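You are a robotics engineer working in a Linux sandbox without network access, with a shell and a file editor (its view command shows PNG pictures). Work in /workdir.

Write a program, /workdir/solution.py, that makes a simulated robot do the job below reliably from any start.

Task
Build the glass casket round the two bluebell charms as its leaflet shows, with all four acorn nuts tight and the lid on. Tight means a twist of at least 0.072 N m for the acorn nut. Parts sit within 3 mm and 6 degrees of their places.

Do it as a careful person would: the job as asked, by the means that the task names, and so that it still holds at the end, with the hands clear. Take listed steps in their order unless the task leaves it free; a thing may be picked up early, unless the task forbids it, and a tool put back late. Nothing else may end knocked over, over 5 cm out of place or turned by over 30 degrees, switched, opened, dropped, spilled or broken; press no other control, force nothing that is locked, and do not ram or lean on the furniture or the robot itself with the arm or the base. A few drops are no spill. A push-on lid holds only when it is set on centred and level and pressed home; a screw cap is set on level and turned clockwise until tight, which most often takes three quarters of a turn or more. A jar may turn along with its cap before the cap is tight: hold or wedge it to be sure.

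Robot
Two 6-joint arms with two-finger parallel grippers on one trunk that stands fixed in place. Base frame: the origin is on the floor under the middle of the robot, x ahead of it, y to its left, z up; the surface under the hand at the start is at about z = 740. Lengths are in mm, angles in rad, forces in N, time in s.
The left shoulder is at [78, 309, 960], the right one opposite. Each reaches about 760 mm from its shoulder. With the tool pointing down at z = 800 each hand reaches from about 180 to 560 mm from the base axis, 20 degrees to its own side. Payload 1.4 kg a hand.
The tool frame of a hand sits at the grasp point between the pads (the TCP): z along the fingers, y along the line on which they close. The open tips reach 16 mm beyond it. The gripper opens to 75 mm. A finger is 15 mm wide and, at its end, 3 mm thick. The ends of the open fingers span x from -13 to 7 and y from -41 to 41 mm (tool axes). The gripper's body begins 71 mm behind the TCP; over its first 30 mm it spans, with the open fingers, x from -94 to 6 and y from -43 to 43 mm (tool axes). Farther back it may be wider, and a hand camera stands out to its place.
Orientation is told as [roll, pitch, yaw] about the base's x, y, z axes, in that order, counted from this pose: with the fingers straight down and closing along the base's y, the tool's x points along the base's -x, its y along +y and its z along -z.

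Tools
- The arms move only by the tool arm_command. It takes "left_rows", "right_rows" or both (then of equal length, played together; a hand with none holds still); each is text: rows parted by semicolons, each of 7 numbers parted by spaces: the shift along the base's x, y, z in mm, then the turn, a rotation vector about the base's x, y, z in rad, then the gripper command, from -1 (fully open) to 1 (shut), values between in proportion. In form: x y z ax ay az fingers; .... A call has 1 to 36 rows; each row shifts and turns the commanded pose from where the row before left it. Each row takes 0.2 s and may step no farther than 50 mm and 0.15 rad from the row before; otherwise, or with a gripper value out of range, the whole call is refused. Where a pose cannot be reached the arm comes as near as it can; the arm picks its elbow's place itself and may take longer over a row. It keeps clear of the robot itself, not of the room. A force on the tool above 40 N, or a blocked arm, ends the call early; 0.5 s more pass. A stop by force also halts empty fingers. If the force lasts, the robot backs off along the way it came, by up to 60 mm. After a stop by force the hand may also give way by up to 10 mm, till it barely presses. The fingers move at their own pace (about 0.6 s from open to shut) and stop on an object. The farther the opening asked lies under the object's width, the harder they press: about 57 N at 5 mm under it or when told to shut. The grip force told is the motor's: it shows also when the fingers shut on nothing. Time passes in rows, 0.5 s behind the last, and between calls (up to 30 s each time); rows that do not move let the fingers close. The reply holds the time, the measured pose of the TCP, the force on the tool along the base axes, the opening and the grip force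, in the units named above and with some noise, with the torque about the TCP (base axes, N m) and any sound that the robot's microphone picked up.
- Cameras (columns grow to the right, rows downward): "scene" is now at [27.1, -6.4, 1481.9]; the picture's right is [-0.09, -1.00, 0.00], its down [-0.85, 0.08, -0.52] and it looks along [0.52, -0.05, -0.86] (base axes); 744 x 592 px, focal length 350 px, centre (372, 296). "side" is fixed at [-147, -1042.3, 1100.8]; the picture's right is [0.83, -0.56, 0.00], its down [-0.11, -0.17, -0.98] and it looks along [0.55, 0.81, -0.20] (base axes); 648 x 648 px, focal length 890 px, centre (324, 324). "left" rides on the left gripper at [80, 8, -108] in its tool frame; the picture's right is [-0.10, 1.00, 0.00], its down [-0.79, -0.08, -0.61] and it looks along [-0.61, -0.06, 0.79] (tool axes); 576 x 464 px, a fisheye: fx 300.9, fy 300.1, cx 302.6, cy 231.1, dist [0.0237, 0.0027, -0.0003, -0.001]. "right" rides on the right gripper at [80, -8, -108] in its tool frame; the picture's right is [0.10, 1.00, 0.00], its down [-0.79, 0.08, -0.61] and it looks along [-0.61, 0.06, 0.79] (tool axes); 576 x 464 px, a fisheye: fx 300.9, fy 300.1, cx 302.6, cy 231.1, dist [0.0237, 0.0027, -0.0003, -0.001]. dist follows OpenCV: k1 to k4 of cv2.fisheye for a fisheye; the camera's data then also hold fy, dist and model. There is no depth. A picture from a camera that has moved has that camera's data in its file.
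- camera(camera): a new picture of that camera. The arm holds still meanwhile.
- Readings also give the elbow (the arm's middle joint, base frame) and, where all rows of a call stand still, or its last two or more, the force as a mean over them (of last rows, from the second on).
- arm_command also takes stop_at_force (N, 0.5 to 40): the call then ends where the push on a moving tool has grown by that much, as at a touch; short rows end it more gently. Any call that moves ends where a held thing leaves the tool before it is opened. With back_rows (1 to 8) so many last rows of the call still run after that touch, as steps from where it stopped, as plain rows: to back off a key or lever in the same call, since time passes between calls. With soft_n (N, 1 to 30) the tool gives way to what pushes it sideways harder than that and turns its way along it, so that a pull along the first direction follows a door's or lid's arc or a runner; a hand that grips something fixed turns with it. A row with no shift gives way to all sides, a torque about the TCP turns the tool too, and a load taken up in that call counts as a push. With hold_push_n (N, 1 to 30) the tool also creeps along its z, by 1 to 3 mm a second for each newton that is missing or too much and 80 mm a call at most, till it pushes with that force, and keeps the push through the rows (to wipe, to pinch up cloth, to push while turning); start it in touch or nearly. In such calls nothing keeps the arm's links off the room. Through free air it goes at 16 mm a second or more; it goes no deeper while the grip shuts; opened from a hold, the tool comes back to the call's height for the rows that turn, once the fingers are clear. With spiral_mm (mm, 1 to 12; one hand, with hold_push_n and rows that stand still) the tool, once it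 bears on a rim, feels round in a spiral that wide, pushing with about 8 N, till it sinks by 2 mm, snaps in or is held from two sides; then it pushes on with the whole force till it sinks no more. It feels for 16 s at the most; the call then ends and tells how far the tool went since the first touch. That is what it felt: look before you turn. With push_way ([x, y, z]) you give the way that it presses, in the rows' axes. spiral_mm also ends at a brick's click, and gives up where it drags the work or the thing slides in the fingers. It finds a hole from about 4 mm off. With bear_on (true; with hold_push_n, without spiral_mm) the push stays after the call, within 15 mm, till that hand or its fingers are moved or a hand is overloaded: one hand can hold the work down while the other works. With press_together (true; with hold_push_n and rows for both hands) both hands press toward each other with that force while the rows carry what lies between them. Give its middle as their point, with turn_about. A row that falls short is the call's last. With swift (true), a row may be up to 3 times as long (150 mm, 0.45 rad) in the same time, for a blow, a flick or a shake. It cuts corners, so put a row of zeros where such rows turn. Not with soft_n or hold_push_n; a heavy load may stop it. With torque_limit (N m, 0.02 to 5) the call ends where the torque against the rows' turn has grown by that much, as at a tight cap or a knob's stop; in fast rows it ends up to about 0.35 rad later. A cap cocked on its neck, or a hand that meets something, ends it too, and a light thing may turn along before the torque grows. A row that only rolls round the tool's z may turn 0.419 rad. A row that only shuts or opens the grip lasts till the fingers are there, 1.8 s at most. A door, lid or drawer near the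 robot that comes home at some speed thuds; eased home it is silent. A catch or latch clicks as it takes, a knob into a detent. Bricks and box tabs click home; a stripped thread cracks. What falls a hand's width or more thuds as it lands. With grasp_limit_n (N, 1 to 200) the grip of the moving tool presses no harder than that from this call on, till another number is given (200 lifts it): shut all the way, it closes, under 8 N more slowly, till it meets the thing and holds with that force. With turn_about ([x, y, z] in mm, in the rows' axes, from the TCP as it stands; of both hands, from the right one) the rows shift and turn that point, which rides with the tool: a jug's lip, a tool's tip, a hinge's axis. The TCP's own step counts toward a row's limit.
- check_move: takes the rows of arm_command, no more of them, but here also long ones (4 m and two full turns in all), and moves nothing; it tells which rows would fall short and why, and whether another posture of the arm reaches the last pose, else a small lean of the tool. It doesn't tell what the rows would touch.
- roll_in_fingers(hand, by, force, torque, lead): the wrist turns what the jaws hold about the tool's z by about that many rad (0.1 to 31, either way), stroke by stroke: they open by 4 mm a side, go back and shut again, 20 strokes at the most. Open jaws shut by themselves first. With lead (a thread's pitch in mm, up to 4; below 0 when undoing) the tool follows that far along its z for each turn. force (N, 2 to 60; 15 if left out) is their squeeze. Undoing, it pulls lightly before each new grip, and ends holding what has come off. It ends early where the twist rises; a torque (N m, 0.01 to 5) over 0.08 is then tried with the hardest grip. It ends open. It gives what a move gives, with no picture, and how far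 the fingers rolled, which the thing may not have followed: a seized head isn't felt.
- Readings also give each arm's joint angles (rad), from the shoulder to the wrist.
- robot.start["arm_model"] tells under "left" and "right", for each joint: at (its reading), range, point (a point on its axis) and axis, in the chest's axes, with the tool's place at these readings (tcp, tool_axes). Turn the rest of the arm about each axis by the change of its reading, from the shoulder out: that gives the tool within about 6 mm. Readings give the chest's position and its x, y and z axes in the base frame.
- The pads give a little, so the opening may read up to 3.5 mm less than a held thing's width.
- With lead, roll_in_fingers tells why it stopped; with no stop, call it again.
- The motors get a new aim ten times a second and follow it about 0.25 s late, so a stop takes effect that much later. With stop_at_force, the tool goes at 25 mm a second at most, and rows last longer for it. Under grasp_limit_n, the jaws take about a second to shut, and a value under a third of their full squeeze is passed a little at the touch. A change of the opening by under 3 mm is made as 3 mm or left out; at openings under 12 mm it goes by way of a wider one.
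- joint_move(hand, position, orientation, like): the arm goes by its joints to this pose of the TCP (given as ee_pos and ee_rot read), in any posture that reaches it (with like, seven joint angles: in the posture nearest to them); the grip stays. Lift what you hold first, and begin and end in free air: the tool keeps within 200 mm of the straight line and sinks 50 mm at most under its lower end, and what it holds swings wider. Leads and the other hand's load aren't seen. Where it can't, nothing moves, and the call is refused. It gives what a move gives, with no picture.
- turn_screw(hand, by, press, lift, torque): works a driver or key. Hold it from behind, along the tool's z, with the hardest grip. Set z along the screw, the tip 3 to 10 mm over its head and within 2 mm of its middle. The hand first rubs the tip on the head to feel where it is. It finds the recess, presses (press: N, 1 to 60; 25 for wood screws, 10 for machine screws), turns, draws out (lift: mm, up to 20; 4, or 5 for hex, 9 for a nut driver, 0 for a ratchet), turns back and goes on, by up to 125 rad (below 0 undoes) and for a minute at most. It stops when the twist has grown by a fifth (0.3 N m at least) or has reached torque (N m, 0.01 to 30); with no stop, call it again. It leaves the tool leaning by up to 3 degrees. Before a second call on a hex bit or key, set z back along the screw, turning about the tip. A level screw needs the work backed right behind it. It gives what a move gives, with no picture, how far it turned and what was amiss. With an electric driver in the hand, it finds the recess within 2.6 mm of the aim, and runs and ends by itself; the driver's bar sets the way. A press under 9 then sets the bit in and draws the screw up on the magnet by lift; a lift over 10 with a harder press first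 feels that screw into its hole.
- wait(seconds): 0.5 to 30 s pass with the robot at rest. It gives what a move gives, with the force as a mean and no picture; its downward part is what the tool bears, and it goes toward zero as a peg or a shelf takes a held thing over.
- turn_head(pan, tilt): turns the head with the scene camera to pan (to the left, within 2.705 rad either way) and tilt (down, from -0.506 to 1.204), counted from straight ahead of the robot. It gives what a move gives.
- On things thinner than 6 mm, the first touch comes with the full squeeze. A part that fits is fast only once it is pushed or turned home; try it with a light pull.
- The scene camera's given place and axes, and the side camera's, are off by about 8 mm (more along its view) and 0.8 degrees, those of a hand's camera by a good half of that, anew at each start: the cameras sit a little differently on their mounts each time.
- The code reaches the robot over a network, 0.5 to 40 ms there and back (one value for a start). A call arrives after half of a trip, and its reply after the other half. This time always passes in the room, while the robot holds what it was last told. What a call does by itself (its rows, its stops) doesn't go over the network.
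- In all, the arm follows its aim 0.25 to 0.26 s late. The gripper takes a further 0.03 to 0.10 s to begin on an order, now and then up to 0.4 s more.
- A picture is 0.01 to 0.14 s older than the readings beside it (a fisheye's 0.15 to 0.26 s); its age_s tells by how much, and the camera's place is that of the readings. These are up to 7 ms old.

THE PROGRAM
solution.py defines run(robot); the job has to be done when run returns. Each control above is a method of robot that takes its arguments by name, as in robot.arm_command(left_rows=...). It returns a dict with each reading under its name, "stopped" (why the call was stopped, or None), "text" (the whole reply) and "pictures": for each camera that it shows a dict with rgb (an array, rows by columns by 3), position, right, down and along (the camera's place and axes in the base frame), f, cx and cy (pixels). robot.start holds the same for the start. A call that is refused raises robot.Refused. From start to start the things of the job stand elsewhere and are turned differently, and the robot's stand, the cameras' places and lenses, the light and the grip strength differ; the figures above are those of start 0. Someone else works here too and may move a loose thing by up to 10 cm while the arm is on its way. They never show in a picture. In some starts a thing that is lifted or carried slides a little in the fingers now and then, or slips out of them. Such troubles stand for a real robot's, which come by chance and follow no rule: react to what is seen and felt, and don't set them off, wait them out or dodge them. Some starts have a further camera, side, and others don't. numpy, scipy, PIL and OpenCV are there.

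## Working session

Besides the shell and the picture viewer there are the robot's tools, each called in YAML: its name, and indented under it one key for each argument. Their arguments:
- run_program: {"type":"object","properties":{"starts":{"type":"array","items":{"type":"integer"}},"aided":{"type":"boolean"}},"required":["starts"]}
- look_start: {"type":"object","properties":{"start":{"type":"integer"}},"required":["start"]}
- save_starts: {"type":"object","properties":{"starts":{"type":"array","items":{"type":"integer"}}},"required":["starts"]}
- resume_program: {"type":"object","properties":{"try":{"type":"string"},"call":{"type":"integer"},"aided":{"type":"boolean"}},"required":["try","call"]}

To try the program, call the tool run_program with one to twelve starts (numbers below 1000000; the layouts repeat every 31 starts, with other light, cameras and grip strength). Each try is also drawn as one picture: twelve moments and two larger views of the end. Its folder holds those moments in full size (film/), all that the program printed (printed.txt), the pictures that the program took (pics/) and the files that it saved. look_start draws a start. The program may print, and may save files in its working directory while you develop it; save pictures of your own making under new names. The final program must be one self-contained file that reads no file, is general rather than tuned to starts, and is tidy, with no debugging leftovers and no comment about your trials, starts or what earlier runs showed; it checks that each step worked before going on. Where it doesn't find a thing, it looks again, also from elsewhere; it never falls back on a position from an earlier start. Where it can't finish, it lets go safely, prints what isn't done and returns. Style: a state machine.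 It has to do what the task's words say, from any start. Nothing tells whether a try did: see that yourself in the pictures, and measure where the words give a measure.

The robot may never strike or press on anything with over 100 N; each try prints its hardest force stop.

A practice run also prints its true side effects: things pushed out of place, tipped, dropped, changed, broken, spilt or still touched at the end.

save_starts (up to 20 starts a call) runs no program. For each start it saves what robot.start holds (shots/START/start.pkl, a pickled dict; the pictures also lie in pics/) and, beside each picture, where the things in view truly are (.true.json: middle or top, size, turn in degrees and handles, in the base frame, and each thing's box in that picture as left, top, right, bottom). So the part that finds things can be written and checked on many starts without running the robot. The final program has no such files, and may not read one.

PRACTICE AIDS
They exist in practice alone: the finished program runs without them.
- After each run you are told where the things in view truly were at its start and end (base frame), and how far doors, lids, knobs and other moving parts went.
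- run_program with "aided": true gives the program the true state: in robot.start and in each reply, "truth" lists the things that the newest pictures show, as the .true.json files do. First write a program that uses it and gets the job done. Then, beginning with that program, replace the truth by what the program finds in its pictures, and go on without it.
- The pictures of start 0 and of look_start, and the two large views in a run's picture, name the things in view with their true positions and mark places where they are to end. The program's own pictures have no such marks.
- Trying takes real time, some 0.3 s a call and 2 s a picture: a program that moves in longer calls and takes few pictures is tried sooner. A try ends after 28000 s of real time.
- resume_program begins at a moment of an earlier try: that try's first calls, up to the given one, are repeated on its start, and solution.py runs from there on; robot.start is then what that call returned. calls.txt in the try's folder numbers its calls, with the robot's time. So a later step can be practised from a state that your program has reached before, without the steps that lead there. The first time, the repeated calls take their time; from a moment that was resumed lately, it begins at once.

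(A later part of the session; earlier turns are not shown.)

```bash
cd /workdir && wc -l src/*.py && cat build.py && cat ed.py && cat src/d_arm.py
```

```text
   181 src/a_geometry.py
   309 src/b_vision.py
   189 src/c_shapes.py
   307 src/d_arm.py
   271 src/e_scene.py
   178 src/f_chart.py
   114 src/f_sight.py
   110 src/f_small.py
   232 src/g_handling.py
   222 src/g_survey.py
   313 src/h_worker.py
   171 src/i_reach.py
   219 src/j_nuts.py
   312 src/k_builder.py
  3128 total
import sys,glob,base64,zlib,pickle,pickletools,os
src=''.join(open(f).read() for f in sorted(glob.glob('/workdir/src/*.py')))
extra='';res={}
for n in sys.argv[1:]:
    if n.endswith('.pkl'):
        d=open(n,'rb').read();call=next(a for op,a,_ in pickletools.genops(d) if op.name.startswith('BININT'))
        t=[float(l.split()[1]) for l in open(os.path.dirname(n)+'/calls.txt') if l.split()[0]==str(call)][0]
        res[t]=base64.b64encode(zlib.compress(d));print(os.path.dirname(n).split('/')[-1],'call',call,'time',t)
    elif '=' in n: extra+='\n'+n+'\n'
    else: extra+='\n\n'+open('/workdir/dev/'+n+'.py').read()
if res: extra+='\nRESUME=%r\n'%res
open('/workdir/solution.py','w').write(src+extra)
compile(src+extra,'solution.py','exec')
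import re
def rep(f,a,b,new):
    s=open('/workdir/src/'+f).read();i=s.index(a);j=s.index(b,i) if b else len(s);open('/workdir/src/'+f,'w').write(s[:i]+new+s[j:])
def su(f,a,b):
    s=open('/workdir/src/'+f).read();assert s.count(a)==1,(f,a,s.count(a));open('/workdir/src/'+f,'w').write(s.replace(a,b))


# ---------------------------------------------------------------- one arm

# An arm's errors: joint zeros, give under gravity and play (shoulder turn, two wrist joints); the tool's seat; the arm's stand.
JOINTS, SEAT, STAND = slice(0, 13), slice(13, 19), slice(19, 25)
ERROR_UNITS = np.r_[[DEG] * 13, np.repeat([1, DEG, 1, DEG], 3)]
ERROR_SPREAD = ERROR_UNITS * np.r_[0.5, 0.3, 0.4, 2.5, 2, 2, 0.03, 0.06, 0.15, 0.25, 0.04, 0.05, 0.06,
                                   0.5, 0.5, 0.5, 0.15, 0.15, 0.15, 1.2, 1.2, 0.8, 0.2, 0.35, 0.05]
PLAY = 0.15 * DEG


def typical_errors(side):
    return ERROR_UNITS * np.r_[0, 0.4, 0.4, 0, 0, 0, 0.06, 0.04, 0.48, 0.34, -0.12, 0.05, 0.14,
                               -0.25, 0, -0.15, 0.18, -0.3, 0, 0, 0, 0.7, 0.2 * side, -0.78, 0]


def error_basis(side, q, slack):
    """Matrix that turns the error parameters into link angles minus motor angles."""
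    torque = gravity_torques(side, q)
    basis = np.c_[np.eye(6), np.diag(torque - (0, 10, 4.8, 0, 0, 0))[:, 1:5], np.zeros((6, 3))]
    basis[0, 10] = slack
    basis[3, 11], basis[4, 12] = np.tanh(torque[3:5] / 0.04)
    return basis


class Arm:
    """Moves a hand to true poses. `aim` is the commanded pose in the motors' own reckoning."""

    def __init__(self, rig, name):
        self.rig, self.name, self.side = rig, name, 1 if name == "left" else -1
        self.errors = typical_errors(self.side)
        # The readings give the right place in the middle of the arm's range, whatever the joints' zeros.
        self.middle = np.array([400.0, 300 * self.side, 950])
        _, points, axes = chain(self.side, inverse(self.side, hand_pose(self.middle, 0))[0])
        self.trim = np.cross(axes, points - self.middle).T
        self.mount = nominal_mount(self.side)
        self.q, self.slack, self.grip = None, 0.0, -1.0
        self.note(rig.robot.start)
        self.aim, self.aim_known = self.reading, False

    def note(self, reply):
        roll, pitch, yaw = reply[self.name + "_ee_rot"]
        self.reading = pose(rz(yaw) @ ry(pitch) @ rx(roll) @ DOWN, reply[self.name + "_ee_pos"])
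        q = inverse(self.side, self.reading)[0]
        if self.q is not None:
            self.slack = np.clip(self.slack + (q[0] - self.q[0]) / PLAY, -1, 1)
        self.q, self.gap = q, reply[self.name + "_finger_gap"]
        self.force = np.array(reply[self.name + "_force"])

    @property
    def stand(self):
        return shift(*(self.middle + self.trim @ self.errors[:6])) @ twist(self.errors[STAND]) @ shift(*-self.middle)

    def links(self, q, slack=0.0):
        return q + error_basis(self.side, q, slack) @ self.errors[JOINTS]

    def true(self, q, slack=0.0):
        return self.stand @ forward(self.side, self.links(q, slack)) @ twist(self.errors[SEAT])

    def solve(self, T):
        """The links' angles at a true pose, and the reach that is left."""
        return inverse(self.side, inv(self.stand) @ T)

    @property
    def pose(self):
        return self.true(self.q, self.slack)

    def motors(self, T):
        links = self.solve(T @ inv(twist(self.errors[SEAT])))[0]
        q = links - self.errors[:6]
        return q + links - self.links(q)

    def spare(self, T):
        """Reach to spare at a pose, in mm; it is negative, too, near the end of a joint's range."""
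        links, reach = self.solve(T)
        q = links - self.errors[:6]
        room = min((q - JOINT_LOW).min(), (JOINT_HIGH - q).min()) - 0.06
        extension = norm(FOREARM) * np.cos(q[2] - np.arctan2(FOREARM[2], FOREARM[0]))
        motor_reach = UPPER_ARM + norm(FOREARM) - np.sqrt(UPPER_ARM ** 2 + FOREARM @ FOREARM + 2 * UPPER_ARM * extension)
        return min(reach, motor_reach, 1000 * room)

    def azimuth(self, p):
        d = np.asarray(p)[:2] - shoulder(self.side)[:2]
        return np.arctan2(d[1], d[0])

    def distance(self, p):
        return norm(np.asarray(p)[:2] - shoulder(self.side)[:2])

    def rows(self, aims, hold):
        rows = []
        for aim in aims:
            rows.append(" ".join("%.5f" % v for v in (*between(self.aim, aim), self.grip)))
            self.aim = aim
        return rows + ["0 0 0 0 0 0 %.5f" % self.grip] * hold

    def send(self, aims, hold=2, **options):
        """Plays a row for each aim. Returns why the robot stopped early, or None."""
        rows = self.rows(aims, hold)
        for i in range(0, len(rows), 36):
            reply = self.rig.call("arm_command", **{self.name + "_rows": ";".join(rows[i:i + 36])}, **options)
            if reply["stopped"]:
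                break
        if reply["stopped"]:
            self.lose_aim()
        return reply["stopped"]

    def lose_aim(self):
        self.aim, self.aim_known = self.reading, False

    def regain_aim(self):
        """In free air, sets the commanded pose to a known one."""
        if self.aim_known:
            return
        R = self.reading[:3, :3] @ DOWN
        angles = [np.arctan2(R[2, 1], R[2, 2]), -np.arcsin(R[2, 0]), np.arctan2(R[1, 0], R[0, 0])]
        aim = self.reading
        try:
            self.rig.call("joint_move", hand=self.name, position=aim[:3, 3].tolist(),
                          orientation=[float(a) for a in angles], like=np.insert(self.q, 2, 0).tolist())
            self.aim, self.aim_known = aim, True
        except self.rig.robot.Refused:
            self.lose_aim()

    def swing(self, goals, pace=36.0, hold=2):
        """Goes through the poses by the joints."""
        aims, q0 = [], inverse(self.side, self.aim)[0]
        for goal in goals:
            q1 = self.motors(goal)
            way = [forward(self.side, q0 + (q1 - q0) * u) for u in np.linspace(0, 1, 7)]
            steps = np.array([between(a, b) for a, b in zip(way, way[1:])]) * 6
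            length = max(norm(steps[:, :3], axis=1).max(), norm(steps[:, 3:], axis=1).max() * 290)
            aims += [forward(self.side, q0 + (q1 - q0) * u) for u in eased(length, pace)]
            q0 = q1
        stopped = self.send(aims, hold)
        lag = between(self.aim, self.reading)
        if norm(lag[:3]) > 11 or norm(lag[3:]) > 2.5 * DEG:
            self.lose_aim()
        return stopped

    def glide(self, goal, pace=12.0, hold=2, start=None, **options):
        """Moves the aim along a straight line by as much as lies between `start` (the hand) and the goal."""
        start = self.pose if start is None else start
        step = between(start, goal)
        first, aims = forward(self.side, self.motors(start)), []
        for u in eased(max(norm(step[:3]), norm(step[3:]) * 200), pace):
            there = forward(self.side, self.motors(moved(start, step * u)))
            aims.append(pose(there[:3, :3] @ first[:3, :3].T @ self.aim[:3, :3],
                             self.aim[:3, 3] + there[:3, 3] - first[:3, 3]))
        return self.send(aims, hold, **options)

    def nudge(self, move, **options):
        return self.glide(shift(*move) @ self.pose, **options)

    def rise(self, height, pace=10.0):
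        """Lifts the hand straight up, as far as the arm reaches."""
        goal = shift(z=height) @ self.pose
        while goal[2, 3] > self.pose[2, 3] + 8 and self.spare(goal) < min(0, self.spare(self.pose)):
            goal = shift(z=-3) @ goal
        for _ in range(3):
            if goal[2, 3] - self.pose[2, 3] < 3:
                break
            self.glide(shift(z=max(self.push, -5) + 5) @ goal, pace, hold=1)

    def settle(self, goal, within=(1.0, 1.0, 2.0), turn=0.6 * DEG, tries=6, axes=np.eye(3)):
        """Corrects the hand's place until it is within the bounds along the given axes."""
        for _ in range(tries):
            now = self.pose
            miss = (goal[:3, 3] - now[:3, 3]) @ axes
            if (abs(miss) < within).all() and norm(log(goal[:3, :3] @ now[:3, :3].T)) < turn:
                return True
            miss *= abs(miss) > 0.5 * np.array(within)
            if self.glide(pose(goal[:3, :3], now[:3, 3] + axes @ miss), hold=1):
                break
        return False

    def open_to(self, gap):
        self.grip = float(np.clip(1 - gap / 37.5, -1, 1))
        self.send([], hold=2)

    @property
    def push(self):
        """How far the aim lies below the hand: some mm in free air, and about 1 more for each newton."""
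        return self.reading[2, 3] - self.aim[2, 3]

    def relax(self, push=0.0):
        if self.aim_known and self.push > push + 1:
            self.send([shift(z=self.push - push) @ self.aim], hold=0)

    def shut(self, force):
        self.grip = 1.0
        for _ in range(3):
            if not self.send([], hold=2, grasp_limit_n=force):
                break
        return self.gap

    def look(self):
        view = View(self.rig.robot.camera(camera=self.name)["pictures"][self.name])
        view.arm, view.q, view.slack, view.gap = self, self.q, self.slack, self.gap
        view.pose = self.pose @ self.mount
        for solid in gripper_solids(self.gap):
            view.hide(apply(inv(self.mount), solid))
        if self.gap > 70:
            self.open_view = copy.copy(view)
        return view

    def find_mount(self, views):
        """Finds the camera's true seat from the open fingers in its pictures."""
        shape, nominal = open_gripper_shape(self.side), nominal_mount(self.side)
        spread, bare = (6, 6, 6, 0.01, 0.01, 0.01), [View(view.picture) for view in views]
        for view in bare:
            view.pose = nominal
        guesses = [shift(*nominal[:3, 2] * z) for z in range(-15, 16, 3)]
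        seat = best(refine([view], shape, guess, spread, prior=np.eye(4))
                    for view in bare[:3] for guess in slide(view, shape, guesses, 20)[:3])
        seat = refine(bare, shape, seat.pose, spread, 3, np.eye(4))
        self.mount = inv(seat.pose) @ nominal
        return seat.score


def eased(length, pace):
    """Fractions of a way, in steps no longer than `pace`, with a gentle start and end."""
    count = int(np.ceil(length / pace + 1e-9))
    if count < 3:
        return np.arange(1, count + 1) / count
    steps = np.r_[0.4, np.ones(count), 0.6, 0.25]
    return np.cumsum(steps) / steps.sum()


# ---------------------------------------------------------------- both arms and their calibration

class Rig:
    """The robot. Sightings of parts that rest on the table tell how far its arms are from their readings."""

    def __init__(self, robot):
        self.robot, self.scene = robot, Scene()
        self.arms = [Hand(self, "left"), Hand(self, "right")]
        self.left, self.right = self.arms
        self.anchors, self.levels, self.sightings, self.calibrated = [], [], [], False
        self.covariance = np.diag(np.tile(ERROR_SPREAD, 2) ** 2)

    def call(self, control, **arguments):
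        self.reply = getattr(self.robot, control)(**arguments)
        for arm in self.arms:
            arm.note(self.reply)
        return self.reply

    def other(self, arm):
        return self.arms[arm is self.left]

    def _misfit(self, arm, q, slack, seen, anchor):
        """Where a part was seen relative to its anchor, and how that changes with the parameters."""
        n = len(ERROR_SPREAD)
        tool, (_, points, axes) = arm.true(q, slack), chain(arm.side, arm.links(q, slack))
        T, W = tool @ arm.mount @ seen, flat(*self.anchors[anchor])
        p = T[:3, 3]
        J, i, k = np.zeros((6, 2 * n + 4 * len(self.anchors))), n * self.arms.index(arm), 2 * n + 4 * anchor
        own = J[:, i:i + n]
        axes = axes @ arm.stand[:3, :3].T
        own[:, JOINTS] = np.c_[np.cross(axes, p - apply(arm.stand, points)), axes].T @ error_basis(arm.side, q, slack)
        own[:3, :6] += arm.trim
        for part, frame, pivot in ((SEAT, tool[:3, :3], tool[:3, 3]), (STAND, np.eye(3), arm.middle)):
            own[:, part] = np.block([[frame, np.cross(frame.T, p - pivot).T], [0 * frame, frame]])
        J[0, k] = J[1, k + 1] = J[2, k + 2] = J[5, k + 3] = -1
        return between(W, T), J

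    def learn(self, view, fit, level, anchor=None):
        """Takes in a sighting of a part lying at that level. Returns its anchor: a new one if it has moved."""
        noise = np.linalg.inv(fit.information + np.diag([0.1] * 3 + [1e3] * 3))
        noise = 3 * noise + np.diag([0.45] * 3 + [0.07 * DEG] * 3) ** 2
        sighting = (view.arm, view.q, view.slack, inv(view.pose) @ fit.pose)
        if anchor is not None:
            miss, J = self._misfit(*sighting, anchor)
            if miss @ np.linalg.solve(J @ self.covariance @ J.T + noise, miss) > 90:
                anchor = None
        if anchor is None:
            anchor = len(self.anchors)
            self.anchors.append(np.array([*fit.pose[:2, 3], level, heading(fit.pose)]))
            self.levels.append(level)
        self.sightings.append((*sighting, anchor, np.linalg.inv(noise)))
        self._solve()
        view.pose = view.arm.true(view.q, view.slack) @ view.arm.mount
        fit.pose = view.pose @ sighting[3]
        return anchor

    def _solve(self):
        n = len(ERROR_SPREAD)
        prior = np.r_[np.tile(ERROR_SPREAD, 2), np.tile([300, 300, 0.5, 3], len(self.anchors))] ** -2.0
        for k in range(12):
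            distrust = 0.5 if k < 5 and not self.calibrated else 1
            H, g = np.diag(prior), np.zeros(len(prior))
            g[:2 * n] = prior[:2 * n] * np.concatenate([arm.errors - typical_errors(arm.side) for arm in self.arms])
            g[2 * n + 2::4] = prior[2 * n + 2::4] * (np.array(self.anchors)[:, 2] - self.levels)
            for *sighting, weight in self.sightings:
                miss, J = self._misfit(*sighting)
                used = np.flatnonzero(J.any(0))
                JW = J[:, used].T @ weight / (1 + miss @ weight @ miss / 12) ** distrust
                H[np.ix_(used, used)] += JW @ J[:, used]
                g[used] += JW @ miss
            self.covariance = np.linalg.inv(H)
            step = -self.covariance @ g
            for arm, change in zip(self.arms, step[:2 * n].reshape(2, n)):
                arm.errors += change
            for anchor, change in zip(self.anchors, step[2 * n:].reshape(-1, 4)):
                anchor += change
            if -step @ g < 0.3 and distrust == 1:
                break
```

```bash
cd /workdir && cat src/e_scene.py && cat src/c_shapes.py
```

```text
# ---------------------------------------------------------------- what is on the table

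def centred(x, y, low, high):
    return (-x, -y, low), (x, y, high)


def patch(x, y, z, pitch=12.0):
    return [(a, b, z) for a in np.linspace(-x, x, int(2 * x / pitch) + 2) for b in np.linspace(-y, y, int(2 * y / pitch) + 2)]


def frame(x, y, z, pitch=10.0):
    return [p for p in patch(x, y, z, pitch) if abs(p[0]) == x or abs(p[1]) == y]


def pane_shape(half):
    shape = Shape()
    add_pane(shape, half)
    return shape


SHAPES = {"base": base_shape(), "rim": rim_shape(), "lid": lid_shape(), "cushion": cushion_shape(),
          "disc": disc_shape(), "bail": add_bail(Shape()), "charm": add_bail(disc_shape()),
          "nut": nut_shape(), "walled base": base_shape((0, 1, 2, 10, 11)), "rack": rack_shape((0, 0, 0, 0)),
          "nut board": Convex(np.array(frame(135, 35, 0) + frame(135, 35, BOARD))),
          "long pane": pane_shape(54), "short pane": pane_shape(34)}
SOLIDS = {
    "base": [centred(65, 45, 0, FLOOR)] + [((x - 6, y - 6, 0), (x + 6, y + 6, POST_TOP)) for x, y in STUDS]
    + [((x - 2, y - 2, 0), (x + 2, y + 2, STUD_TOP)) for x, y in STUDS],
    "rim": [((-64, y - 6.5, 0), (64, y + 6.5, RIM_THICK)) for y in (-37.5, 37.5)]
    + [((x - 6.5, -44, 0), (x + 6.5, 44, RIM_THICK)) for x in (-57.5, 57.5)],
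    "lid": [centred(56, 36, 0, 10), centred(7, 7, 0, 26)],
    "cushion": [centred(49, 29, 0, 12)],
    "charm": [centred(16.5, 7, 0, 8), centred(7, 16.5, 0, 8), centred(13, 13, 0, 11), ((0, -5, 2), (35, 5, 7))],
    "nut": [centred(6, 6, 0, 14), centred(3, 3, 0, 18)],
    "rack": [centred(65, 95, 0, BOARD)] + [((-29, y - 8, 0), (29, y + 8, 20)) for y in (-72, -24, 24, 72)],
    "long pane": [centred(54, 1.5, 0, PANE_HEIGHT)],
    "short pane": [centred(34, 1.5, 0, PANE_HEIGHT)],
    "rim board": [centred(70, 50, 0, BOARD)] + [((x - 4, -46, 0), (x + 4, 46, RIM_REST)) for x in (-36, 36)],
    "nut board": [centred(135, 35, 0, BOARD)],
    "bead board": [centred(85, 75, 0, BOARD), centred(62, 62, 0, 30), ((-70, -330, 0), (70, -110, 70)), ((-90, -520, 0), (90, -330, 140))],
    "leaflet": [((z * LEAFLET_LEAN - 3, -214, 0), (200, 214, z + 20)) for z in range(0, 260, 20)],
    "wall": [((15, -900, 0), (300, 900, 900))],
    "slab": [((-200, -445, 810), (155, 445, 890))],
    "guard": [((-200, -460, 795), (172, 460, 900))],
}


class Thing:
    def __init__(self, kind, T):
        self.anchor, self.groove, self.parts, self.views = None, None, {}, []
        self.seated, self.misses, self.failures = False, 0, []
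        self.become(kind, T)

    def become(self, kind, T):
        self.kind, self.pose, self.solids, self.studied = kind, T, np.array(SOLIDS[kind], float), False

    @property
    def shape(self):
        if not self.parts:
            return SHAPES[self.kind]
        walled = any(part.kind == "rim" for part in self.parts)
        shape = Shape().join(SHAPES["walled base" if walled else self.kind], np.eye(4))
        for part, seat in self.parts.items():
            shape.join(part.shape, seat, edges=part.kind == "rim" and part.seated or self.kind == "rack")
        return shape

    def put(self, T):
        """Sets the pose of the thing and of the parts that it carries."""
        self.pose = T
        for part, seat in self.parts.items():
            part.pose = T @ seat

    @property
    def middle(self):
        return apply(self.pose, self.solids[0].mean(0))

    def corners(self):
        return apply(self.pose, box_corners(self.solids[:, 0].min(0), self.solids[:, 1].max(0)))

    def bodies(self, first=0):
        return [apply(self.pose, box_corners(low, high)) for low, high in self.solids[first:]]

    @property
    def place(self):
        return self.pose[:3, 3]

    def distance(self, points):
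        """How far each point is outside the thing."""
        local = apply(inv(self.pose), points)[:, None]
        outside = np.maximum(self.solids[:, 0] - local, local - self.solids[:, 1])
        return (norm(np.maximum(outside, 0), axis=2) + np.minimum(outside.max(2), 0)).min(1)

    def skin(self, pitch=9.0):
        """Points all over the thing's boxes, in its own frame."""
        grids = [itertools.product(*(np.linspace(a, b, int((b - a) / pitch) + 2) for a, b in zip(low, high)))
                 for low, high in self.solids]
        return np.array([point for grid in grids for point in grid])


class Scene:
    def __init__(self):
        self.things, self.outline = [], None

    def add(self, kind, T):
        self.things.append(Thing(kind, T))
        return self.things[-1]

    def all(self, *kinds):
        return [thing for thing in self.things if thing.kind in kinds]

    def one(self, kind):
        return self.all(kind)[0]

    def inside(self, points):
        """How far points are from the table's edge, inward."""
        return np.array([cv2.pointPolygonTest(self.outline, (float(p[0]), float(p[1])), True) for p in points])

    def free_around(self, points, ignore=()):
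        """For points on the table, the distance to the nearest thing or edge."""
        points = np.c_[points[:, :2], np.full(len(points), TABLE + 4)]
        return np.min([self.inside(points)] + [thing.distance(points) for thing in self.things if thing not in ignore], axis=0)

    def clearance(self, points, ignore=(), table=True):
        """The least distance of the points from the things and the table."""
        least = min(points[:, 2].min() - TABLE, 40) if table else 40
        for thing in self.things:
            if thing in ignore:
                continue
            corners = thing.corners()
            near = points[((points > corners.min(0) - least) & (points < corners.max(0) + least)).all(1)]
            if len(near):
                least = min(least, thing.distance(near).min())
            if least <= 0:
                break
        return least


# ---------------------------------------------------------------- moving among the things

SPARE = 18.0


class Hand(Arm):
    """An arm that knows the scene and what it holds."""

    def __init__(self, rig, name):
        super().__init__(rig, name)
        self.scene, self.held, self.hold, self.least_gap = rig.scene, None, None, 0.0
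        self.parked = self.busy = False

    def send(self, aims, hold=2, **options):
        stopped = super().send(aims, hold, **options)
        if self.held is not None:
            self.held.put(self.pose @ self.hold)
            thing, slipped = self.held, "left the tool" in (stopped or "")
            if slipped:
                super().send([], hold=4)
            if self.gap < self.least_gap:
                self.held = None
                thing.put(flat(*thing.place[:2], TABLE, heading(thing.pose)))
                raise Lost(thing, "slipped out of the fingers")
            if slipped:
                raise Lost(thing, "has shifted in the fingers")
        return stopped

    def points(self, gap=None):
        points = hand_points(self.gap if gap is None else gap)
        return points if self.held is None else np.vstack([points, apply(self.hold, self.held.skin())])

    def room(self, T, gap=None, ignore=(), table=True):
        return self.scene.clearance(placed(self.side, T, self.points(gap)), (*ignore, self.held), table)

    def way_room(self, poses):
        """The least clearance on the way that `swing` takes through the poses."""
        points, least = self.points(), 40
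        joints = [inverse(self.side, T)[0] for T in poses]
        for q0, q1 in zip(joints, joints[1:]):
            for u in np.linspace(0, 1, int(abs(q1 - q0).max() / 0.04) + 3):
                T = forward(self.side, q0 + (q1 - q0) * u)
                least = min(least, self.scene.clearance(placed(self.side, T, points), [self.held]))
                if least < 0:
                    return least
        return least

    def within_reach(self, T, spare=SPARE):
        """The pose, drawn toward the shoulder and with the fingers swung outward as far as it has to be."""
        inward = -np.r_[unit(T[:2, 3] - shoulder(self.side)[:2]), 0]
        for _ in range(60):
            q, reach = self.solve(T)
            if reach < spare:
                T = shift(*3 * inward) @ T
            elif 1000 * (JOINT_HIGH[3] - 0.06 - q[3] + self.errors[3]) < spare:
                T = moved(T, np.r_[inward, np.cross(UP, inward) * DEG])
            else:
                break
        return T

    def raised(self, T, level, inward):
        rise = max(level - apply(T, self.points())[:, 2].min(), 0)
        back = unit(shoulder(self.side)[:2] - T[:2, 3]) * np.clip(self.distance(T[:3, 3]) - 280, 0, inward)
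        return self.within_reach(shift(*back, rise) @ T) if rise or inward else T

    def travel(self, goal):
        """Goes to a pose, over the things where the direct way is not clear."""
        other = self.rig.other(self)
        if not other.parked and not other.busy:
            other.park()
        self.parked = False
        self._route(goal)

    def way_to(self, goal):
        start = self.pose
        if norm(between(start, goal)[:3]) < 60 and self.way_room([start, goal]) >= min(20, self.room(start), self.room(goal)) - 1.5:
            return [goal]
        ways = []
        for level, inward in [(level, 0) for level in range(750, 961, 30)] + [(870, 80), (930, 80), (900, 160)]:
            aloft = [self.raised(T, level, inward) for T in (start, goal)]
            lack = max(20 - self.way_room(aloft), *(min(20, self.room(T)) - 1.5 - self.way_room([T, high])
                                                    for T, high in zip((start, goal), aloft)))
            lack += 100 * (min(self.spare(T) for T in aloft) < -30)
            ways.append((lack, aloft + [goal]))
            if lack <= 0:
                break
        return min(ways[::-1], key=lambda way: way[0])[1]

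    def _route(self, goal):
        for _ in range(2):
            way = self.way_to(goal)
            if not self.aim_known and self.room(self.pose) < 12 and len(way) > 1:
                self.glide(way[0], pace=20, hold=0)
            if self.room(self.pose) >= 12:
                self.regain_aim()
            stopped = self.swing([T for T in way if T is goal or norm(between(self.pose, T)) > 3], pace=36 if self.held is None else 24)
            if stopped:
                raise Trouble("the %s arm was stopped: %s" % (self.name, stopped))
            miss = between(self.pose, goal)
            if norm(miss[:3]) < 25 and norm(miss[3:]) < 8 * DEG:
                return
            say('   SHORT', dif(self.pose, goal), self.rig.reply['text'][:300])
        raise Trouble("the %s hand does not get to its place" % self.name)

    def park(self):
        self._route(hand_pose((200, 500 * self.side, 1000), 0.95 * self.side))
        self.parked = True

    def viewpoint(self, target, turn=0.0, tilt=0.0, lean=0.0, distance=90.0, aside=(15, 0)):
        """A clear pose within reach, near the one asked for, from which the camera sees the target."""
        for more_tilt, more_distance in sorted(itertools.product(np.arange(0, 0.9, 0.1), range(0, 160, 15)),
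                                               key=lambda more: more[0] * 150 + more[1]):
            for less_turn in (1, 0.7, 0.4, 0):
                T = hand_pose((0, 0, 0), self.azimuth(target) + turn * less_turn, tilt + more_tilt, lean)
                T[:3, 3] = target - T[:3, :3] @ (*aside, distance + more_distance)
                if self.spare(T) > SPARE and self.distance(T[:3, 3]) > 170 and self.room(T) > 20:
                    return T
        raise Trouble("the %s hand finds no place to look from" % self.name)

    def overlook(self, target, turn):
        """A clear pose from which the camera looks down on a small thing, steeply and from near by. With its cost."""
        choices = []
        for pitch, roll, ahead, distance in itertools.product(
                np.arange(-0.3, 1.1, 0.1), np.sign(turn) * np.arange(0.4, 2, 0.3), (-30, 0, 40, 80), (55, 75, 100, 140, 190)):
            R = rz(self.azimuth(target)) @ ry(-pitch) @ rz(roll) @ DOWN
            T = pose(R, target - R @ (ahead, 0, distance))
            line = target - apply(T, self.mount[:3, 3])
            slope = np.arccos(-unit(line)[2])
            cost = norm(line) + 150 * abs(slope - 0.45) + 20 * abs(roll - turn) + 30 * abs(pitch) + 0.2 * abs(ahead)
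            choices.append((cost + 100 * (ahead < 0 and distance < 140), T))
        return next(((cost, T) for cost, T in sorted(choices, key=lambda choice: choice[0])
                     if self.spare(T) > SPARE and self.distance(T[:3, 3]) > 150 and self.room(T, 75) > 20), (np.inf, None))


# ---------------------------------------------------------------- the parts (origin: middle of the underside)

CORNERS = np.array([(1, 1), (-1, 1), (-1, -1), (1, -1)])
STUDS = CORNERS * (57.0, 37.0)
FLOOR, POST_TOP, STUD_TOP = 11.6, 58.0, 67.0
BOARD, RIM_THICK, RIM_REST = 8.0, 4.0, 17.0
PANE_HEIGHT, PANE_PITCH = 45.5, 48.0
RECESS, RECESS_FLOOR, BAIL = 26.2, 10.0, np.array([30.3, 0, 4.5])
LEAFLET_LEAN = 0.6
NUT_PROFILE = ((0, 5.6), (0.6, 6.2), (7.8, 6.2), (10.2, 5.3), (12.5, 4.5), (14.8, 3.05), (17.1, 0.3))


def base_shape(upright_edges=(0, 1, 2, 5, 6, 7, 10, 11)):
    shape = Shape()
    shape.box((-64.75, -44.8, 7.8), (64.75, 44.8, FLOOR))
    for z in (7.8, FLOOR):
        shape.rectangle(64.75, 44.8, z, (20, 14))
    o, s, d = 6, 1.9, 2.6
    section = np.array([(o, o), (-o, o), (-o, s), (-d, s), (-d, -s), (-o, -s),
                        (-o, -o), (-s, -o), (-s, -d), (s, -d), (s, -o), (o, -o)])
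    for sign, stud in zip(CORNERS, STUDS):
        outline = stud + section * sign
        shape.loop(outline, POST_TOP, (5, 2, 1, 1, 1, 2, 2, 1, 1, 1, 2, 5), 1.2)
        for i in upright_edges:
            shape.line([*outline[i], FLOOR], [*outline[i], POST_TOP], 9, 3)
        for a, b in (((-d, -d), (o, o)), ((-o, s), (o, o)), ((s, -o), (o, o)), ((-o, -o), (-s, -s))):
            shape.box([*(stud + sign * a), FLOOR], [*(stud + sign * b), POST_TOP])
        shape.rod([*stud, POST_TOP + 2], [*stud, STUD_TOP - 2], 2, 4)
        shape.box([*(stud - 1.3), POST_TOP], [*(stud + 1.3), STUD_TOP])
    for sign in (1, -1):
        shape.rod((-35, sign * 30.8, 12.7), (35, sign * 30.8, 12.7), 0.85, 14)
        shape.rod((sign * 50.7, -17, 12.7), (sign * 50.7, 17, 12.7), 0.85, 8)
    return shape


def rim_shape():
    shape = Shape()
    for z in (0.5, RIM_THICK):
        shape.rectangle(63.85, 43.9, z, (20, 14))
        shape.rectangle(51.1, 31.05, z, (16, 10))
    for sign in (1, -1):
        shape.box((-63.85, sign * 31.05, 0.5), (63.85, sign * 43.9, RIM_THICK))
        shape.box((sign * 51.1, -43.9, 0.5), (sign * 63.85, 43.9, RIM_THICK))
    for stud in STUDS:
        shape.circle([*stud, RIM_THICK], 2.4, 8)
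    return shape


def lid_shape():
    shape, x, y, c = Shape(), 56, 36, 11
    outline = [(c - x, -y), (x - c, -y), (x, c - y), (x, y - c), (x - c, y), (c - x, y), (-x, y - c), (-x, c - y)]
    shape.loop(outline, 10, (18, 3, 10, 3), 1.5)
    shape.rectangle(46, 26, 10, (16, 10))
    for sign in (1, -1):
        shape.box((c - x, sign * 26, 6), (x - c, sign * y, 10))
        shape.box((sign * 46, c - y, 6), (sign * x, y - c, 10))
    shape.box((-4.5, -4.5, 14), (4.5, 4.5, 26))
    shape.rod((0, 0, 20), (0, 0, 24.5), 7, 5)
    return shape


def cushion_shape():
    shape = Shape()
    shape.rectangle(49, 29, 12, (18, 10))
    shape.rectangle(48.4, 28.4, 0.3, (18, 10))
    shape.box((-49, -29, 7), (49, 29, 12))
    shape.box((-48.4, -28.4, 0.3), (48.4, 28.4, 8))
    for sign in (1, -1):
        shape.circle((sign * RECESS, 0, 12), 18.4, 24)
    return shape


def disc_shape():
    shape = Convex(turned(((0, 16.4), (0.6, 17), (7.35, 17), (7.75, 16.6))))
    shape.circle((0, 0, 7.75), 14.7, 24)
    return shape


def nut_shape():
    shape = Convex(turned(NUT_PROFILE))
    shape.box((-6, -6, -1), (6, 6, 17))
    return shape


def add_bail(shape):
    """A charm's bail points along x."""
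    shape.circle((BAIL[0], 0, BAIL[2]), 4.9, 12, 2.3)
    shape.rod((19, 0, BAIL[2]), (25, 0, BAIL[2]), 2, 4)
    shape.box((-12, -12, 0), (16.5, 12, 7.5))
    return shape


def add_pane(shape, half, y=0.0, z=0.0, covered=0.0):
    top, frame = z + PANE_HEIGHT, 3.3
    for s in (1, -1):
        face = y + 1.5 * s
        shape.line((-half, face, top), (half, face, top), 12, 3)
        shape.line((-half, face, top - frame), (half, face, top - frame), 12, 4)
        for end in (half, -half, half - frame, frame - half):
            shape.line((end, face, z + covered), (end, face, top), 7, 4)
        shape.box((s * half, y - 1.5, z), (s * (half - frame), y + 1.5, top))
    shape.box((-half, y - 1.5, top - frame), (half, y + 1.5, top))


def rack_shape(halves=(34, 54, 34, 54)):
    shape = Shape()
    shape.rectangle(64.7, 94.6, BOARD, (16, 22))
    for k, half in enumerate(halves):
        y = (k - 1.5) * PANE_PITCH
        if half:
            add_pane(shape, half, y, BOARD, 2)
        for s in (1, -1):
            for side, z in ((2.27, 19.6), (7.9, 19.6), (7.9, BOARD)):
                shape.line((-28.5, y + s * side, z), (28.5, y + s * side, z), 8, 2)
            shape.box((-28.5, y + s * 2.27, BOARD), (28.5, y + s * 7.9, 19.6))
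    return shape


# ---------------------------------------------------------------- the gripper (tool frame)

FINGER_INNER = np.array([(5.78, 0.19, 15.71), (-4.23, 0.2, 15.88), (-16.82, 0.22, 2.19), (-49.52, 2.44, -33.7)])
FINGER_OUTER = np.array([(6.71, 2.53, 16.95), (6.77, 7.67, -11.6), (6.85, 15.44, -30.44),
                         (6.67, 23.58, -49.58), (3.13, 26.12, -64.26)])
CAMERA_AXES = np.array([[-0.0975, -0.7874, -0.6087], [0.9952, -0.0771, -0.0596], [0, -0.6116, 0.7912]])


def nominal_mount(side):
    mirror = np.diag([1, side, 1]) @ CAMERA_AXES @ np.diag([side, 1, 1])
    return pose(rot(log(mirror)), (80, 8 * side, -108))


def open_gripper_shape(side):
    shape = Shape()
    for s in (1, -1):
        inner, outer = ((edge + (0, 37.5, 0)) * (1, s * side, 1) for edge in (FINGER_INNER, FINGER_OUTER))
        for i, count in enumerate((4, 10) if s > 0 else (4, 10, 8)):
            shape.line(inner[i], inner[i + 1], count, 2)
        for i, count in enumerate((12, 8, 8, 4) if s > 0 else (12, 8, 8)):
            shape.line(outer[i], outer[i + 1], count, 2)
    shape.line((7.35, 10 * side, -63.8), (7.35, 26 * side, -63.8), 8, 0)
    shape.line((-0.22, -16 * side, -70.31), (-0.22, 0, -70.31), 8, 0)
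    return shape


def gripper_solids(gap):
    """Convex pieces that cover the gripper as its own camera sees it."""
    tip = np.vstack([FINGER_INNER[:3], FINGER_OUTER[:2], (6.8, 0.5, -11.6), (-28, 1, -11.6)])
    root = np.vstack([FINGER_OUTER[1:], tip[-2:], FINGER_INNER[3], (6.8, 3, -72), (-94, 3, -66), (6.8, 26, -72)])
    fingers = [(piece + (0, gap / 2, 0)) * (1, s, 1) for s in (1, -1) for piece in (tip, root)]
    return fingers + [box_corners((-60, -43, -110), (8, 43, -63))]


def gripper_points():
    """Points on one finger (shut, at y > 0) and on the rest of the hand, for keeping clear of things."""
    finger = []
    for z in (16, 13, 10, 6, 2, -3, -8, -14, -20, -27, -34, -42, -50, -58, -66):
        rear = np.interp(-z, (-16, -2, 34, 50, 62), (-4.5, -17, -50, -72, -94))
        thick = np.interp(-z, (-16, 12, 30, 50, 64), (2.8, 7.7, 15.4, 23.6, 26))
        xs = np.linspace(rear, 6.8, int((6.8 - rear) / 6) + 2)
        finger += [(x, y, z) for x in xs for y in (0.2, thick)]
        finger += [(x, y, z) for x in (rear, 6.8) for y in np.arange(5, thick - 2, 6)]
    body = list(itertools.product(np.linspace(-94, 7, 9), np.linspace(-43, 43, 8), (-71,)))
    body += itertools.product((-94, -44, 7), (-43, 0, 43), (-86, -101))
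    body += [(-44 + 33 * np.cos(a), 33 * np.sin(a), z) for a in np.arange(8) * np.pi / 4 for z in (-130, -170, -210)]
    camera = box_corners((-14, -14, -24), (14, 14, 2)) @ CAMERA_AXES.T + (80, 0, -108)
    camera = np.vstack([camera + (0, y, 0) for y in (-8, 8)])
    return np.array(finger), np.vstack([body, camera])


FINGER_POINTS, BODY_POINTS = gripper_points()
BULK_POINTS = np.vstack([BODY_POINTS, FINGER_POINTS[FINGER_POINTS[:, 2] < -30]])


WRIST_POINTS = np.array(list(itertools.product((60, 100), (-30, 30), (-30, 45))) + list(itertools.product((-40, 40), (-40, 40), (45, 110))))


def placed(side, T, points):
    """Points of the hand at pose T, and those of the wrist's motors behind it."""
    wrist = apply(T, WRIST_TO_TCP)
    across = unit(np.cross(UP, wrist - shoulder(side)))
    outward = unit(np.cross(T[:3, 2], across))
    return np.vstack([apply(T, points), wrist + WRIST_POINTS @ (outward, across, np.cross(outward, across))])


def hand_points(gap):
    finger = FINGER_POINTS + (0, gap / 2, 0)
    return np.vstack([finger, finger * (1, -1, 1), BODY_POINTS])
```

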